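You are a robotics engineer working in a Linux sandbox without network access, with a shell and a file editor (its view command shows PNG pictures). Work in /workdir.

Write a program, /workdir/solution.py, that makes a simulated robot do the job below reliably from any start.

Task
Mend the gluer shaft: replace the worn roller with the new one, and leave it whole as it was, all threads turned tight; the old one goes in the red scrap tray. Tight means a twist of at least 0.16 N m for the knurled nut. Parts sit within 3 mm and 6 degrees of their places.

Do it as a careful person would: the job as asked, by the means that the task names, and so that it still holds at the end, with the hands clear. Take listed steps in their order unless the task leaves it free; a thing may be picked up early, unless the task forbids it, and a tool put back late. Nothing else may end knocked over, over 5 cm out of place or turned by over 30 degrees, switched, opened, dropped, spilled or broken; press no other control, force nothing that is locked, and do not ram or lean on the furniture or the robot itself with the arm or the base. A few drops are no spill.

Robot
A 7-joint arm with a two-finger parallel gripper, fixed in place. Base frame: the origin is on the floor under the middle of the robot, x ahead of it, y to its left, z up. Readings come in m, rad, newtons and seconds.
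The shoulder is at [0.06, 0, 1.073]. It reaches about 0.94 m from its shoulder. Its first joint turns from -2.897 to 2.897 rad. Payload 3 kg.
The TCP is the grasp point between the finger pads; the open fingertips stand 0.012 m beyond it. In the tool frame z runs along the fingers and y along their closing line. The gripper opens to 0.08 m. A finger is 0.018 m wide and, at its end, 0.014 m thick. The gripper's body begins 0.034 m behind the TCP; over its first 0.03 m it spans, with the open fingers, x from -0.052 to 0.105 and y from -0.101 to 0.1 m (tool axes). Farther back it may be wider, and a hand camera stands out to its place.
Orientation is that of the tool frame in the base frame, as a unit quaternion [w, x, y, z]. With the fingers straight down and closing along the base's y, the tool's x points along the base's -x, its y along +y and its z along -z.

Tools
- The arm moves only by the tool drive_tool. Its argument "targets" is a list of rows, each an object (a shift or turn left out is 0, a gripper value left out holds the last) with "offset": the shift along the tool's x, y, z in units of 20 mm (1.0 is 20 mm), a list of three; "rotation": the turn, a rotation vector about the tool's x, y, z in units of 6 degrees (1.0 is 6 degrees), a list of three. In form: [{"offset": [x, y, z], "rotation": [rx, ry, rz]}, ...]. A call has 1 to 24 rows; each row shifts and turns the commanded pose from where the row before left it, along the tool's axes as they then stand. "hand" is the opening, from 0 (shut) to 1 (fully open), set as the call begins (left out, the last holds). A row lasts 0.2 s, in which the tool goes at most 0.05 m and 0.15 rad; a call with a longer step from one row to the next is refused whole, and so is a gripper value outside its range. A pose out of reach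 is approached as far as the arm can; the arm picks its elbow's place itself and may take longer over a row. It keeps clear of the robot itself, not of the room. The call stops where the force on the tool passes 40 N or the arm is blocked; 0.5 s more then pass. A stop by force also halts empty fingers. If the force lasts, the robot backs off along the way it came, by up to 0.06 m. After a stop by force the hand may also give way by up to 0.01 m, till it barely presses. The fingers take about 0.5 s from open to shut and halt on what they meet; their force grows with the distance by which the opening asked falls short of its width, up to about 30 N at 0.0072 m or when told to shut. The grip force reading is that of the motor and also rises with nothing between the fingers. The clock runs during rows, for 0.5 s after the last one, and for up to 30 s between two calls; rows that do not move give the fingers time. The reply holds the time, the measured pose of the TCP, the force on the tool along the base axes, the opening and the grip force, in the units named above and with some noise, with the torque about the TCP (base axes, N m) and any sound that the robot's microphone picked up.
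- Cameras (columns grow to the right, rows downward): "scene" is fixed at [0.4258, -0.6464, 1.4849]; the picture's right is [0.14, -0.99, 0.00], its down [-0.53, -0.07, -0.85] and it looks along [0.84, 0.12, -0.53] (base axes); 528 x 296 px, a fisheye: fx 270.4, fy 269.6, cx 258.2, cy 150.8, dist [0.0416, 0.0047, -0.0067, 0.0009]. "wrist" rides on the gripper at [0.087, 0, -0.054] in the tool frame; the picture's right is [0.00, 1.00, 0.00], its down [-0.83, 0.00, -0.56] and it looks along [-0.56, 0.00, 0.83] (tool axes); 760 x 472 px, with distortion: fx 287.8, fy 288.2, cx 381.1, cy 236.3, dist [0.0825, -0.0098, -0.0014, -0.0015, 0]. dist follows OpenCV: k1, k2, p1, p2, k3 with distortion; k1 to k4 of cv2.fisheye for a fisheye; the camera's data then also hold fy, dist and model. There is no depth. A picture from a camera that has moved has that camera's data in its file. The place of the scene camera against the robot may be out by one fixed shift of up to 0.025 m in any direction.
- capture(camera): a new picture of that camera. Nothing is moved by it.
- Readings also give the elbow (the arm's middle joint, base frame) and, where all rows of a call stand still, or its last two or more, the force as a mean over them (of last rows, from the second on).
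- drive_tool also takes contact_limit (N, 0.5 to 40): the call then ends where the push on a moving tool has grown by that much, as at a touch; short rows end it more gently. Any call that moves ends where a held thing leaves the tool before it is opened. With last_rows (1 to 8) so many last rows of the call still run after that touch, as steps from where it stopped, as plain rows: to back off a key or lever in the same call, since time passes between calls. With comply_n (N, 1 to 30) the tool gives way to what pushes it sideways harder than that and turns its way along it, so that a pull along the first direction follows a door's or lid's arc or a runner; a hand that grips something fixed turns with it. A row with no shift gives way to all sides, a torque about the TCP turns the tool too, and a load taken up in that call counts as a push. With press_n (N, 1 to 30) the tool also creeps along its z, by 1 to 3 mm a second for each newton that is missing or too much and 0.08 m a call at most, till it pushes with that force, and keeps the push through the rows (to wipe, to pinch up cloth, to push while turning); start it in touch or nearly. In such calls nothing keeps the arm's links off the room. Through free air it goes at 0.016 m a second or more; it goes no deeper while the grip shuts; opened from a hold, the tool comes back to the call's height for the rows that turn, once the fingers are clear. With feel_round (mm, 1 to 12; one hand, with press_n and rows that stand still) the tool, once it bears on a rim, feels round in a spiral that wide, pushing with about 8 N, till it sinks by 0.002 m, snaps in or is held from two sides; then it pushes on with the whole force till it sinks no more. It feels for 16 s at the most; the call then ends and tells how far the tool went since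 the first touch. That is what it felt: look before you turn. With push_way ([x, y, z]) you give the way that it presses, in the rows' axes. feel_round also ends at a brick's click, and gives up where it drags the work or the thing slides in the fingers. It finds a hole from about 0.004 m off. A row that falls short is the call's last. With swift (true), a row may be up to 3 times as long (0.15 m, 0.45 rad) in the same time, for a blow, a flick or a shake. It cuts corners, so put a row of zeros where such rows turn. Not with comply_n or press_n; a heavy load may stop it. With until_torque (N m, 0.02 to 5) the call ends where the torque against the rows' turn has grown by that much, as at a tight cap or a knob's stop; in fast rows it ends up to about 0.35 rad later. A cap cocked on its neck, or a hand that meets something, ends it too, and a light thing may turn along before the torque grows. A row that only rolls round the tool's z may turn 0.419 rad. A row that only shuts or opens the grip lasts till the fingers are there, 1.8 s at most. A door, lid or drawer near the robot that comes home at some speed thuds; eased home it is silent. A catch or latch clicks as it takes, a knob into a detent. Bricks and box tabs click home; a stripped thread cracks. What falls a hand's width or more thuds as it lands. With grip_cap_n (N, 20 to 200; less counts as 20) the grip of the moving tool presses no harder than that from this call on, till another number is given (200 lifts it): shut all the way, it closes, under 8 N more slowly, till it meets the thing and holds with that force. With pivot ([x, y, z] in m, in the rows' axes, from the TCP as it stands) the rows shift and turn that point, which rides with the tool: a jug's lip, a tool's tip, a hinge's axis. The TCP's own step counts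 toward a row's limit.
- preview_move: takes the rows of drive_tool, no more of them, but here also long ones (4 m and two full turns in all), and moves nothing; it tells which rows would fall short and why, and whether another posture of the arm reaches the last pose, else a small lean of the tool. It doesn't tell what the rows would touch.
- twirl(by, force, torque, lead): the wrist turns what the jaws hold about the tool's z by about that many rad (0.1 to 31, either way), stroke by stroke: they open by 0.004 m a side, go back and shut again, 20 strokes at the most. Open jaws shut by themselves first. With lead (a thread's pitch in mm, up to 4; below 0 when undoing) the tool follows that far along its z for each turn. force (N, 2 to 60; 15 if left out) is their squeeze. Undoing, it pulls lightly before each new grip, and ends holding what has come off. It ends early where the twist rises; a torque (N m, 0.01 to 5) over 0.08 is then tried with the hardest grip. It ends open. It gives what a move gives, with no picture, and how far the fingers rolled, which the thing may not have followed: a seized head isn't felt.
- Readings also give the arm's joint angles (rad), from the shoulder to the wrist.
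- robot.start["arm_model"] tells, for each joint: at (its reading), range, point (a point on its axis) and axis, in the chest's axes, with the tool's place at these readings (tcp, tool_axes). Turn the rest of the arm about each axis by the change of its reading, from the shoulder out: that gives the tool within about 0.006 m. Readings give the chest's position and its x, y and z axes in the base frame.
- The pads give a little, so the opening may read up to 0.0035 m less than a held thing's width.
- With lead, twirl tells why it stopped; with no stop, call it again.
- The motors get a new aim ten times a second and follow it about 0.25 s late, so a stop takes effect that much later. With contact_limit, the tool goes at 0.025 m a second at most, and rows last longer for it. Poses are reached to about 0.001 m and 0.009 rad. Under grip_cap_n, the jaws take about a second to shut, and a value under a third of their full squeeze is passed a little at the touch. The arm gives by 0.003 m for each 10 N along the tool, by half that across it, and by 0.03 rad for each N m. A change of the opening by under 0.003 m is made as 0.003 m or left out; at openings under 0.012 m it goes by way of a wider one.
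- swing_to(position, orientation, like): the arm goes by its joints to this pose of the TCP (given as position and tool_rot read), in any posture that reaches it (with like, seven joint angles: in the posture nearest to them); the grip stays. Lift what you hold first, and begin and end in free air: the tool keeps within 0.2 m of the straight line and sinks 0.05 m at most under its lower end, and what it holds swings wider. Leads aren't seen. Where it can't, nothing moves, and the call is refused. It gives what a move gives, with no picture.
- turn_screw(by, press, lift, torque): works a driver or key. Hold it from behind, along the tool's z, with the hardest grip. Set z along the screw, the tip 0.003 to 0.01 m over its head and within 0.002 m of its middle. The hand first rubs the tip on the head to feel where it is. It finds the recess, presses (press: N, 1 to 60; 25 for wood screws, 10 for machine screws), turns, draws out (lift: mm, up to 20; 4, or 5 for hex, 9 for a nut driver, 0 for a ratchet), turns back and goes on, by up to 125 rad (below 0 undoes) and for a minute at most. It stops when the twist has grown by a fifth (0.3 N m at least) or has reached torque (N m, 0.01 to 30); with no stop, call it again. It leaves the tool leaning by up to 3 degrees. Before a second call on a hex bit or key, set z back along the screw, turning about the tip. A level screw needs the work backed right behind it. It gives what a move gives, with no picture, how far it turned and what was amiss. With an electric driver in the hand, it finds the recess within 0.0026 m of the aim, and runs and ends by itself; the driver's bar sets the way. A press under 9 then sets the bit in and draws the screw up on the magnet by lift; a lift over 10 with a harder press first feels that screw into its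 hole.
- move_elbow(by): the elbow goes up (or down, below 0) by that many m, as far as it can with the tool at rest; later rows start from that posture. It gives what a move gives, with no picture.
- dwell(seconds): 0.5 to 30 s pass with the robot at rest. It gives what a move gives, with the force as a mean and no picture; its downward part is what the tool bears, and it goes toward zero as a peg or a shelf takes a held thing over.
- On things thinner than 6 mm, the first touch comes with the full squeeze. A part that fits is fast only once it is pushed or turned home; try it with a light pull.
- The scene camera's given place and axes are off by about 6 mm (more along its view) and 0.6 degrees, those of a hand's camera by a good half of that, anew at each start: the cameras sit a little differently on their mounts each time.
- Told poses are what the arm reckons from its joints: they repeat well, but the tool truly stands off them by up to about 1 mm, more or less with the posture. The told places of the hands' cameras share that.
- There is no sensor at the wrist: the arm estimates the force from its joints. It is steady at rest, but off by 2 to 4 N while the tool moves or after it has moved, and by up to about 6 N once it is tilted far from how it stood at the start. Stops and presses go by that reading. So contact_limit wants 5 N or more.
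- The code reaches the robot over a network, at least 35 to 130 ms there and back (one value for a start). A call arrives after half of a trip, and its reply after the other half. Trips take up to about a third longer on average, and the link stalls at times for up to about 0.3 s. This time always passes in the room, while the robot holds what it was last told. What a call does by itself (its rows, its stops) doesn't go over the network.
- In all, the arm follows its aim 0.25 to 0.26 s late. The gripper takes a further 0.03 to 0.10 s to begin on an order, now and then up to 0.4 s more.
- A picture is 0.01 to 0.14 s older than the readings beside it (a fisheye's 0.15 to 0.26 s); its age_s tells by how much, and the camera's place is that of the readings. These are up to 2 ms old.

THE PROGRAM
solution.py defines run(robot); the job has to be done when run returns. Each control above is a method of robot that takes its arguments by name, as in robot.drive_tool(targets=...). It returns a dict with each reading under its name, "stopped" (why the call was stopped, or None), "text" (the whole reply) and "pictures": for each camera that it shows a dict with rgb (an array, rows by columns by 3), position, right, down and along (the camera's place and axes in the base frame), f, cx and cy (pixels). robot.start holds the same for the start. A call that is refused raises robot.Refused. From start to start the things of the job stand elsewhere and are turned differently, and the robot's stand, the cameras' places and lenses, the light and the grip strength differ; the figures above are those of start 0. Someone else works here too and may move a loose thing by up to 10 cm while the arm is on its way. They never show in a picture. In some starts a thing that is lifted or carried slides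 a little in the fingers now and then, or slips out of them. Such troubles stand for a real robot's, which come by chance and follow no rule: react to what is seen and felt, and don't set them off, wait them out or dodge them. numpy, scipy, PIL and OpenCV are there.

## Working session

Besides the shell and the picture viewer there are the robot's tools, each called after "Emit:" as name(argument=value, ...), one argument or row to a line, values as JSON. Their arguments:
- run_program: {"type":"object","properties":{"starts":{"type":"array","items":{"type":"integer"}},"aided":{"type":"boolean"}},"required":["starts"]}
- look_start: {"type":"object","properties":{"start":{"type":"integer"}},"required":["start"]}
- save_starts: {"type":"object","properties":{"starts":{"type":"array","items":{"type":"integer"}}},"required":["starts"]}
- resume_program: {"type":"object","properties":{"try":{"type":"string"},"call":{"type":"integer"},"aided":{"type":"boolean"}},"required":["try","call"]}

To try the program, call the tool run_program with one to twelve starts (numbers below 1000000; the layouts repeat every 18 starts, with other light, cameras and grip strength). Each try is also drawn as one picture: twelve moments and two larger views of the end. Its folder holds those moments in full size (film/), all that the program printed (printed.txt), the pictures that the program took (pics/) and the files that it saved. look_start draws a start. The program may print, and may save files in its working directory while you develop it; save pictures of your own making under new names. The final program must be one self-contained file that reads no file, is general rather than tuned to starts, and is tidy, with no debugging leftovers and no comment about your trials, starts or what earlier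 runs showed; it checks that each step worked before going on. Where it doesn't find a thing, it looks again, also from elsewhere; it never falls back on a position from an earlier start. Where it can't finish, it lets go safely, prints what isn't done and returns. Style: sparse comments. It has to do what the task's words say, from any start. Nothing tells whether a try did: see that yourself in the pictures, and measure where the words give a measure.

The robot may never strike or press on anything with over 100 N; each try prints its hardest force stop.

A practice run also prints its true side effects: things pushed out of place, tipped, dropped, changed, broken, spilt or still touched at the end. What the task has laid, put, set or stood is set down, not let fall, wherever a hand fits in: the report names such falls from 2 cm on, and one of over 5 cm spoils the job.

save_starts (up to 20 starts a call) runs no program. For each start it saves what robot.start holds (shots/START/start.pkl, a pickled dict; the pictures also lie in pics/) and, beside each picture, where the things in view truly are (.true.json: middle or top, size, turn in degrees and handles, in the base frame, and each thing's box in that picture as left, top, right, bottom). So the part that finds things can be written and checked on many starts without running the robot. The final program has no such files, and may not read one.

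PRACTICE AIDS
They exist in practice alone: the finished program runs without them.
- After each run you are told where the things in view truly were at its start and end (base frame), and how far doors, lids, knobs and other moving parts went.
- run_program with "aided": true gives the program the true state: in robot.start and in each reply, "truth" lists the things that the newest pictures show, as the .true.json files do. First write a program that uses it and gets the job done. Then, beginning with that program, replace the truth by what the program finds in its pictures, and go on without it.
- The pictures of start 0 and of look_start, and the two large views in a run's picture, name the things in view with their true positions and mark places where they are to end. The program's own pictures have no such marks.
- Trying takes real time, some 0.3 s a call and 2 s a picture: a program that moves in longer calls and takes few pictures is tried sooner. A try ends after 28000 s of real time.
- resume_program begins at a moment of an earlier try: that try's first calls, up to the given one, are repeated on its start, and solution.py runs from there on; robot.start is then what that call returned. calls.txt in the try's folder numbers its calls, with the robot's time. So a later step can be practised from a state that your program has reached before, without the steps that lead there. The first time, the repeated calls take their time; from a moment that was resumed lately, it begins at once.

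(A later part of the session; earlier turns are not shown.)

```bash
cd /workdir && cat dev/aided.py && ls runs
```

```text
import numpy as np, cv2, pickle
from scipy.spatial.transform import Rotation as Rot
LOG = open('log.txt', 'w', buffering=1)
say = print
def print(*a):
    say(*a, file=LOG)
    if str(a[0]).startswith(('MOVED', 'LOST')): say(*a)
Z = np.array([0, 0, 1.0]); FLAT = np.array([1.0, 1, 0])
def quat_to_mat(q):
    return Rot.from_quat([q[1], q[2], q[3], q[0]]).as_matrix()
def down(yaw, lean=0.0):
    c, s = np.cos(yaw), np.sin(yaw)
    return np.array([[-c, -s, 0], [-s, c, 0], [0, 0, -1.0]]) @ Rot.from_rotvec([0, lean, 0]).as_matrix()
def wrap(a, period=2 * np.pi):
    return (a + period / 2) % period - period / 2
def bearing(p):
    return np.arctan2(p[1], p[0] - 0.06)
def heading(a):
    return np.array([np.cos(a), np.sin(a), 0])
def at_z(p, z):
    return np.array([p[0], p[1], z])
class Lost(Exception): pass
class Arm:
    def __init__(self, robot):
        self.robot = robot; self.last = robot.start; self.n = 0; self.held = None; self.T = {}
        self.sync(); self.note(robot.start)
    @property
    def at(self):
        return np.array(self.last['position'], float)
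    def note(self, r):
        for t in r.get('truth', []): self.T[t['name']] = t
    def sync(self):
        self.p = self.at
        self.R = quat_to_mat(self.last['tool_rot'])
        q = self.last['joint angles']
        guess = getattr(self, 'yaw', None)
        guess = bearing(self.p) - q[6] if guess is None or abs(self.R[2, 0]) < 0.1 else guess
        self.yaw = guess + wrap(np.arctan2(-self.R[0, 1], self.R[1, 1]) - guess)
        self.lean = np.arctan2(self.R[2, 0], -self.R[2, 2])
        if abs(self.lean) < 0.06: self.lean = 0.0
    def call(self, name, **kw):
        r = getattr(self.robot, name)(**kw)
        if 'position' in r: self.last = r
        self.note(r)
        extra = [l for l in r['text'].split('\n') if ':' not in l[:22] and not l.startswith('joints allow') or 'sound' in l or 'out of reach' in l]
        h = ''
        if self.held and self.held in self.T:
            t = self.T[self.held]
            h = (np.round((quat_to_mat(r['tool_rot']).T @ (np.array(t['centre']) - self.at)) * 1000, 1).tolist(), t['yaw'], t['tilt'])
        print(f"  {r['time']} {name[:5]} p={r['position']} F={r['ft_force']} Tz={r['torque'][2]} w={r['grip_width']} g={r['grip_force']} q3={r['joint angles'][2]}", h, extra)
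        return r
    def move(self, p, yaw=None, lean=None, step=0.04, turn=0.14, **kw):
        lean = self.lean if lean is None else lean
        yaw = self.yaw if yaw is None else yaw
        p = np.array(p, float)
        n = int(max(1, np.ceil(np.linalg.norm(p - self.p) / step), np.ceil(np.hypot(yaw - self.yaw, lean - self.lean) / turn)))
        rows, R = [], self.R
        for i in range(1, n + 1):
            Rn = down(self.yaw + (yaw - self.yaw) * i / n, self.lean + (lean - self.lean) * i / n)
            rows.append({'offset': (R.T @ (p - self.p) / n / 0.02).tolist(),
                         'rotation': (Rot.from_matrix(R.T @ Rn).as_rotvec() / np.radians(6)).tolist()})
            R = Rn
        while rows:
            r = self.call('drive_tool', targets=rows[:24], **kw)
            rows = rows[24:]
            if r['stopped']:
                self.sync()
                if self.held and (r['grip_width'] < 0.02 or 'left' in r['stopped']): raise Lost
                return r
        self.p, self.R, self.yaw, self.lean = p, R, yaw, lean
        if 'comply_n' in kw or 'press_n' in kw: self.sync(); return r
        err = np.linalg.norm(self.at - p), np.linalg.norm(Rot.from_matrix(R.T @ quat_to_mat(r['tool_rot'])).as_rotvec())
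        if err[0] > 0.01 or err[1] > 0.05:
            print(r['text']); raise RuntimeError(err)
        return r
    def square(self, p=None, yaw=None):
        p = self.p if p is None else p; yaw = self.yaw if yaw is None else yaw
        q = list(self.last['joint angles']); b = bearing(p)
        like = [b, q[1], 0, q[3], 0, q[5], b - yaw]
        x, y, z, w = Rot.from_matrix(down(yaw)).as_quat()
        r = self.call('swing_to', position=list(map(float, p)), orientation=[w, x, y, z], like=list(map(float, like)))
        self.p, self.R, self.yaw, self.lean = np.array(p), down(yaw), yaw, 0.0
    def shot(self, tag):
        r = self.robot.capture(camera='wrist'); self.note(r)
        d = dict(r); d['last'] = {k: v for k, v in self.last.items() if k != 'pictures'}
        self.n += 1
        pickle.dump(d, open(f'{self.n:02d}_{tag}.pkl', 'wb'))
        print('SHOT', self.n, tag)
    def grip(self, width, **kw):
        return self.call('drive_tool', targets=[{'offset': [0, 0, 0]}], hand=min(1.0, width / 0.08), **kw)
    def pos(self, name):
        t = self.T[name]; return np.array(t.get('centre', t.get('top')))

NUT, SLV, WORN, NEW, TRAY = 'knurled nut', 'long spacer sleeve', 'worn roller', 'new roller', 'red scrap tray'
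SAFE = 0.93
def run(robot):
    a = Arm(robot)
    b = bearing(a.at)
    r = robot.preview_move(targets=[{'offset': [-10, 0, 0]}, {'offset': [-20, 0, 0]}, {'rotation': [0, 0, 25]}]); print({k: v for k, v in r.items() if k != 'truth'})
    r = robot.preview_move(targets=[{'offset': [-1, 0, 0]}]); print({k: v for k, v in r.items() if k != 'truth'})
    a.move([0.06, 0, 0] + 0.42 * heading(b) + 1.15 * Z, b); a.shot('survey0')
    s = a.pos(NUT) * FLAT; az = bearing(s)
    a.move(s - 0.12 * heading(az) + 1.12 * Z, az, 0.25); a.shot('survey1')
    a.move(s + 0.94 * Z, az, 0); a.square(); a.shot('cal')
    for dy in (3.1, 1.55, -1.55):
        a.move(a.p, az + dy, turn=0.4); a.shot('cal')
    a.move(s + 0.92 * Z, hand=0.0); a.move(s + 0.885 * Z, contact_limit=5); a.move(s + 0.91 * Z); a.grip(0.08)
    a.move(s + 0.877 * Z); a.shot('cal_low'); a.move(a.p, az + 1.55, turn=0.4); a.shot('cal_low')
    z = 0.877
    for k in range(8):
        a.move(s + z * Z, az - 1.7, turn=0.4); a.grip(0)
        z = min(z + 0.00175 * 5.0 / 6.283, 0.8875)
        a.move(s + z * Z, az + 3.3, turn=0.4); a.grip(0.052)
        if k in (1, 4, 7): a.shot('undo')
    hexa = np.radians(a.T[WORN]['yaw'])
    def spot(avoid):
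        best = None
        for ang in np.radians(np.arange(0, 360, 10)):
            for d in (0.16, 0.19, 0.22, 0.26):
                q = s + d * heading(ang); r = np.hypot(q[0] - 0.06, q[1])
                if not 0.42 < r < 0.72 or (q - s) @ heading(hexa + np.pi / 2) > 0.04: continue
                if min(np.linalg.norm((q - v)[:2]) - m for v, m in avoid) < 0: continue
                if best is None or d < best[0]: best = d, q
        return best[1]
    def avoid():
        return [(a.pos(TRAY), 0.16), (a.pos(NEW), 0.11)] + [(a.pos(n), 0.11) for n in (NUT, SLV, WORN) if a.pos(n)[2] < 0.8]
    def pick(name, rise):
        for k in range(4):
            q = a.pos(name)
            a.move(at_z(a.p, SAFE), hand=1.0)
            yaw = bearing(q)
            if np.linalg.norm((q - s)[:2]) < 0.15:
                yaw += np.clip(wrap(np.arctan2(*(s - q)[1::-1]) - yaw - 0.8) + 0.8, -1.9, 3.5)
            a.move(at_z(q, SAFE), yaw, 0); a.shot('find_' + name[:4])
            if np.linalg.norm(a.pos(name) - q) > 0.004: print('MOVED', name, q, a.pos(name)); continue
            a.move(at_z(q, 0.795)); a.shot('near_' + name[:4])
            if np.linalg.norm(a.pos(name) - q) > 0.004: print('MOVED late', name, q, a.pos(name)); continue
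            if 10 < a.T[name]['tilt'] < 170: raise RuntimeError('tilted ' + str(a.T[name]))
            a.move(q + rise * Z, contact_limit=8); a.grip(0); a.held = name
            a.move(at_z(q, SAFE)); return
    def lay(name, q, z, tag, width=0.08):
        a.move(at_z(q, SAFE)); a.shot('held_' + tag)
        a.move(at_z(q, z + 0.03)); a.shot('low_' + tag)
        a.move(at_z(q, z - 0.01), contact_limit=6); a.held = None; a.grip(width)
        a.move(at_z(q, 0.83)); a.shot('laid_' + tag); a.move(at_z(q, SAFE))
    def guard(name, first, again=None):
        for k in range(4):
            try:
                return (first if k == 0 else again or first)()
            except Lost:
                print('LOST', name); a.held = None
                a.call('dwell', seconds=1.0); a.shot('lost'); a.move(at_z(a.p, 0.98), a.yaw, 0, hand=1.0); a.shot('lost_hi'); print(a.T[name])
    def offset(name):
        return (a.pos(name) - a.at)
    def nut_off():
        a.move(s + 0.8895 * Z, az + 0.5, turn=0.4); a.grip(0); a.held = NUT
        a.move(s + SAFE * Z, step=0.015); lay(NUT, spot(avoid()), 0.753, 'nut')
    guard(NUT, nut_off, lambda: None)
    def slv_off():
        a.move(s + SAFE * Z, az, hand=1.0); a.shot('nonut'); a.move(s + 0.857 * Z, step=0.025); a.grip(0); a.held = SLV
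        a.move(s + SAFE * Z, step=0.015); lay(SLV, spot(avoid()), 0.757, 'slv')
    guard(SLV, slv_off, lambda: None)
    def worn_off():
        a.move(s + SAFE * Z, az, hand=1.0); a.shot('noslv')
        yaw = az + np.radians(135); q = s + 0.003 * heading(yaw)
        a.move(q + SAFE * Z, yaw, turn=0.14); a.move(q + SAFE * Z, yaw, 0.73); a.move(q + 0.885 * Z); a.shot('lean')
        a.move(q + 0.834 * Z, contact_limit=8); a.grip(0); a.held = WORN
        a.move(q + 0.89 * Z, step=0.008, comply_n=4); a.move(q + SAFE * Z)
        w = spot(avoid() + [(s + 0.13 * -heading(yaw), 0.15)])
        lay(WORN, w, 0.756, 'worn')
        a.move(a.p, lean=0); a.move(a.p, bearing(w)); a.square()
    guard(WORN, worn_off, lambda: None)
    def scrap():
        pick(WORN, 0.006)
        for k in range(3):
            q = a.pos(TRAY); yaw = bearing(q) + wrap(np.radians(a.T[TRAY]['yaw'] + 90) - bearing(q) - 0.3, np.pi) + 0.3
            a.move(at_z(q, SAFE), yaw); a.shot('tray')
            if np.linalg.norm(a.pos(TRAY) - q) < 0.004: break
            print('MOVED tray')
        lay(WORN, q, 0.761, 'scrap', 0.064)
    guard(WORN, scrap)
    def thread(name, foot, yaw, last):
        a.move(s + SAFE * Z, yaw); a.square(); a.shot('over_' + name[:4])
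        o = offset(name); h = a.T[name]['size'][2] / 2
        a.move(s - o + (foot + h) * Z, step=0.015)
        a.call('drive_tool', targets=[{'offset': [0, 0, 0]}] * 5, press_n=10, comply_n=3); a.sync()
        a.move(at_z(a.at, last), contact_limit=12); a.held = None; a.grip(0.08)
        a.move(s + 0.895 * Z); a.shot('on_' + name[:4]); print(a.T[name])
    def new_on():
        pick(NEW, 0.011)
        a.move(s + SAFE * Z, az); a.shot('inhand_new')
        thread(NEW, 0.868, az + wrap(hexa - np.radians(a.T[NEW]['yaw']), np.pi / 3), 0.853)
    guard(NEW, new_on)
    def slv_on():
        pick(SLV, 0.004); thread(SLV, 0.868, az, 0.853)
    guard(SLV, slv_on)
    def nut_on():
        pick(NUT, 0.0055)
        a.move(s + SAFE * Z, az); a.square(); a.shot('over_nut')
        a.move(s - offset(NUT) + 0.895 * Z, step=0.015)
        a.call('drive_tool', targets=[{'offset': [0, 0, 0]}] * 5, press_n=6, comply_n=3); a.sync()
        a.held = None; a.grip(0.052); a.shot('on_nut')
    guard(NUT, nut_on)
    z = 0.8865
    for k in range(7):
        a.move(s + z * Z, az + 3.3, turn=0.4); a.grip(0)
        z -= 0.00175 * 5.0 / 6.283
        a.move(s + (z - (0.001 if k == 0 else 0)) * Z, az - 1.7, turn=0.4); a.grip(0.052)
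        if k in (0, 3, 6): a.shot('do')
        print(a.T[NUT])
    a.move(s + z * Z, az + 3.3, turn=0.4); a.grip(0, grip_cap_n=20)
    a.move(a.p, a.yaw - 1.8, turn=0.4); ts = []
    for k in range(30):
        r = a.move(a.p - 0.00003 * Z, a.yaw - 0.1); ts.append(r['torque'][2]); print('     ', a.T[NUT]['yaw'])
        if len(ts) > 2 and np.mean(ts[-6:-3] or [0]) > 0.25: break
    a.grip(0.08); a.shot('tight'); a.move(s + 0.94 * Z, az); a.shot('end')
002_start2
003_start2
004_start2
005_start2
006_start2
007_start9
008_start2
009_start2
010_start2
011_start2
012_start2
013_start4
013_start7
013_start9
014_start19
014_start21
014_start24
014_start28
014_start29
014_start31
014_start32
014_start34
```

```bash
cd /workdir && wc runs/014_start*/log.txt && head -c 5000 runs/014_start19/log.txt
```

```text
   259   3002  21269 runs/014_start19/log.txt
   239   2818  20105 runs/014_start21/log.txt
   289   3181  23174 runs/014_start24/log.txt
   261   3018  21584 runs/014_start28/log.txt
   241   2832  20434 runs/014_start29/log.txt
   255   2915  21137 runs/014_start31/log.txt
   257   2944  21159 runs/014_start32/log.txt
   280   3218  23192 runs/014_start34/log.txt
  2081  23928 172054 total
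{'stopped': None, 'text': 'would fall short: row 2, 3 (row 2: the arm is stretched; short by 0.226 m and 0.0 rad; no clear posture reaches the last pose from here)', 'would fall short': 'row 2, 3 (row 2: the arm is stretched; short by 0.226 m and 0.0 rad; no clear posture reaches the last pose from here)', 'pictures': {}}
{'stopped': None, 'text': 'every row is in reach', 'every row is in reach': '', 'pictures': {}}
  2.0 drive p=[0.2943, 0.3483, 1.1496] F=[-0.4, 1.6, 0.0] Tz=0.1 w=0.08 g=0.0 q3=-0.077  []
SHOT 1 survey0
  3.4 drive p=[0.2533, 0.4648, 1.1196] F=[0.3, 0.4, 1.9] Tz=0.01 w=0.08 g=0.0 q3=0.03  []
SHOT 2 survey1
  5.2 drive p=[0.3006, 0.5748, 0.9402] F=[0.5, -0.2, 2.2] Tz=-0.09 w=0.08 g=0.0 q3=0.0  []
  6.0 swing p=[0.3003, 0.5749, 0.9399] F=[0.9, -1.2, 1.4] Tz=-0.07 w=0.08 g=0.2 q3=0.0  []
SHOT 3 cal
  8.2 drive p=[0.2998, 0.5752, 0.9404] F=[-1.0, -0.3, 1.0] Tz=0.01 w=0.08 g=0.0 q3=0.487  []
SHOT 4 cal
  9.7 drive p=[0.2998, 0.5749, 0.9401] F=[-0.5, 1.1, 1.1] Tz=0.11 w=0.08 g=0.2 q3=0.241  []
SHOT 5 cal
  11.9 drive p=[0.2995, 0.5751, 0.9403] F=[0.6, 1.9, 1.1] Tz=-0.06 w=0.08 g=0.0 q3=-0.194  []
SHOT 6 cal
  13.2 drive p=[0.3003, 0.5747, 0.92] F=[-0.9, 0.8, 1.1] Tz=0.09 w=0.0 g=32.3 q3=-0.185  []
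  15.1 drive p=[0.3002, 0.5744, 0.8965] F=[-1.1, -0.9, 3.6] Tz=0.05 w=0.0 g=32.3 q3=-0.175  []
  15.9 drive p=[0.3001, 0.5751, 0.9101] F=[0.3, 1.9, 0.6] Tz=0.01 w=0.0 g=32.3 q3=-0.178  []
  17.2 drive p=[0.3, 0.5751, 0.91] F=[0.2, 1.2, 0.8] Tz=0.03 w=0.08 g=0.0 q3=-0.178  []
  18.0 drive p=[0.2997, 0.5754, 0.8772] F=[-0.2, -0.8, 0.7] Tz=0.03 w=0.08 g=0.1 q3=-0.164  []
SHOT 7 cal_low
  20.2 drive p=[0.3003, 0.5759, 0.8772] F=[-1.1, -0.2, 1.4] Tz=0.02 w=0.08 g=0.0 q3=0.387  []
SHOT 8 cal_low
  22.6 drive p=[0.3001, 0.5754, 0.8772] F=[-1.0, 0.7, 0.8] Tz=0.02 w=0.08 g=0.0 q3=-0.171  []
  23.7 drive p=[0.2998, 0.5755, 0.8769] F=[0.2, 1.2, 0.6] Tz=0.02 w=0.0395 g=42.5 q3=-0.169  []
  26.9 drive p=[0.3004, 0.5757, 0.8785] F=[3.6, 2.1, 0.3] Tz=-0.04 w=0.0395 g=42.2 q3=0.681  []
  27.6 drive p=[0.2997, 0.5758, 0.8785] F=[1.5, 0.4, 1.3] Tz=-0.06 w=0.0515 g=0.0 q3=0.681  []
  30.8 drive p=[0.3002, 0.5755, 0.8787] F=[0.6, 0.4, 0.6] Tz=0.04 w=0.0515 g=0.1 q3=-0.201  []
  31.7 drive p=[0.2999, 0.5754, 0.8788] F=[1.7, -0.4, 0.7] Tz=-0.04 w=0.0385 g=41.6 q3=-0.197  []
  34.9 drive p=[0.3004, 0.5756, 0.8799] F=[3.2, -2.6, 1.2] Tz=0.01 w=0.0385 g=42.4 q3=0.681  []
  35.8 drive p=[0.3002, 0.5758, 0.88] F=[1.8, 0.5, 1.7] Tz=-0.03 w=0.0525 g=0.0 q3=0.681  []
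SHOT 9 undo
  39.0 drive p=[0.2999, 0.5755, 0.8797] F=[2.2, 0.0, 0.2] Tz=0.01 w=0.0525 g=0.0 q3=-0.194  []
  40.0 drive p=[0.2996, 0.5756, 0.8801] F=[0.5, -0.8, 0.9] Tz=-0.02 w=0.0395 g=41.8 q3=-0.192  []
  43.1 drive p=[0.3002, 0.5758, 0.8813] F=[4.4, 2.1, 0.7] Tz=0.08 w=0.0395 g=42.3 q3=0.686  []
  44.3 drive p=[0.3, 0.5759, 0.8813] F=[0.8, 0.1, 2.5] Tz=0.01 w=0.0515 g=0.1 q3=0.684  []
  47.4 drive p=[0.2994, 0.576, 0.8806] F=[1.6, -0.9, 1.4] Tz=0.03 w=0.0515 g=0.0 q3=-0.155  []
  48.4 drive p=[0.2995, 0.5757, 0.8805] F=[1.4, -1.0, 1.9] Tz=0.01 w=0.039 g=41.8 q3=-0.155  []
  51.5 drive p=[0.3003, 0.5759, 0.8822] F=[3.8, 1.9, 0.0] Tz=0.03 w=0.039 g=42.3 q3=0.693  []
  52.9 drive p=[0.3, 0.576, 0.8823] F=[0.4, -0.8, 1.6] Tz=-0.03 w=0.052 g=0.1 q3=0.691  []
  56.0 drive p=[0.2996, 0.5756, 0.8821] F=[0.8, 0.7, 1.0] Tz=0.09 w=0.052 g=0.1 q3=-0.148  []
  57.5 drive p=[0.2995, 0.5755, 0.8821] F=[0.2, 0.2, 1.7] Tz=0.02 w=0.0395 g=42.8 q3=-0.147  []
  60.7 drive p=[0.3004, 0.5761, 0.8838] F=[1.1, 0.6, 0.3] Tz=-0.04 w=0.0395 g=42.0 q3=0.695  []
  62.1 drive p=[0.3003, 0.5761, 0.8838] F=[0.3, -1.5, 0.7] Tz=0.0 w=0.0525 g=0.0 q3=0.693  []
SHOT 10 undo
  65.3 drive p=[0.3001, 0.5756, 0.8837] F=[0.7, 0.3, 1.4] Tz=-0.05 w=0.0525 g=0.1 q3=-0.145  []
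  66.7 drive p=[0.2995, 0.5753, 0.8834] F=[1.3, -0.1, 0.9] Tz=-0.02 w=0.0393 g=42.3 q3=-0.143  []
  69.9 drive p=[0.3003, 0.5761, 0.8848] F=[3.2, 3.4, -0.7] Tz=0.03 w=0.0393 g=41.6 q3=0.698  []
  71.2 drive p=[0.3003, 0.5761, 0.8848] F=[1.2, 0.6, 1.0] Tz=-0.02 w=0.0522 g=0.0 q3=0.696  []
  74.5 drive p=[0.2994, 0.5759, 0.8851] F=[0.2, 0.5, 0.6] Tz=0.05 w=0.0522 g=0.0 q3=-0.141  []
  75.5 drive p=[0.2994, 0.5757, 0.8851] F=[-0.5, -0.4, 1.1] Tz=0.02 w=0.039 g=42.1 q3=-0.14  []
  78.6 drive p=[0.3005, 0.5759, 0.8862] F=[3.8, 2.6, 0.9] Tz=0.07 w=0.039 g=41.7 q3=0.7  []
  79.6 drive p=[0.2996, 0.5754, 0.8857] F=[-0.2, 0.4, 2.2] Tz=0.05 w=0.052 g=0.1 q3=0.698  []
  82.7 drive p=[0.2998, 0.5758, 0.8857] F=[-0.8, 0.4, 0.9] Tz=-0.05 w=0.052 g=0.0 q3=-0.166  []
  83.7 drive p=[0.2995, 0.5757, 0.8857] F=[0.3, 0.2, 3.0] Tz=-0.09 w=0.0395 g=42.0 q3=-0.164  []
  86.8 drive p=[0.3002, 0.5759, 0.8869] F=[0.5, 1.2, 0.6] Tz=0.04 w=0.0395 g=42.1 q3=0.702  []
  87.8 drive p=[0.3003, 0.5757, 0.8878] F=[0.6, 1.2, 1.7] Tz=0.03 w=0.0515 g=0.1 q3=0.702  []
SHOT 11 undo
  89.9 drive p=[0.2997, 0.5755, 0.8898] F=[0.7, 0.3, 0.6] Tz=-0.01 w=0.0515 g=0.1 q3=0.213  []
  91.4 drive p=[0.2999, 0.5757, 0.8898] F=[0.4, 1.0, 1.5] Tz=0.07 w=0.0393 g=41.8 q3=0.213  []
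  92.5
```

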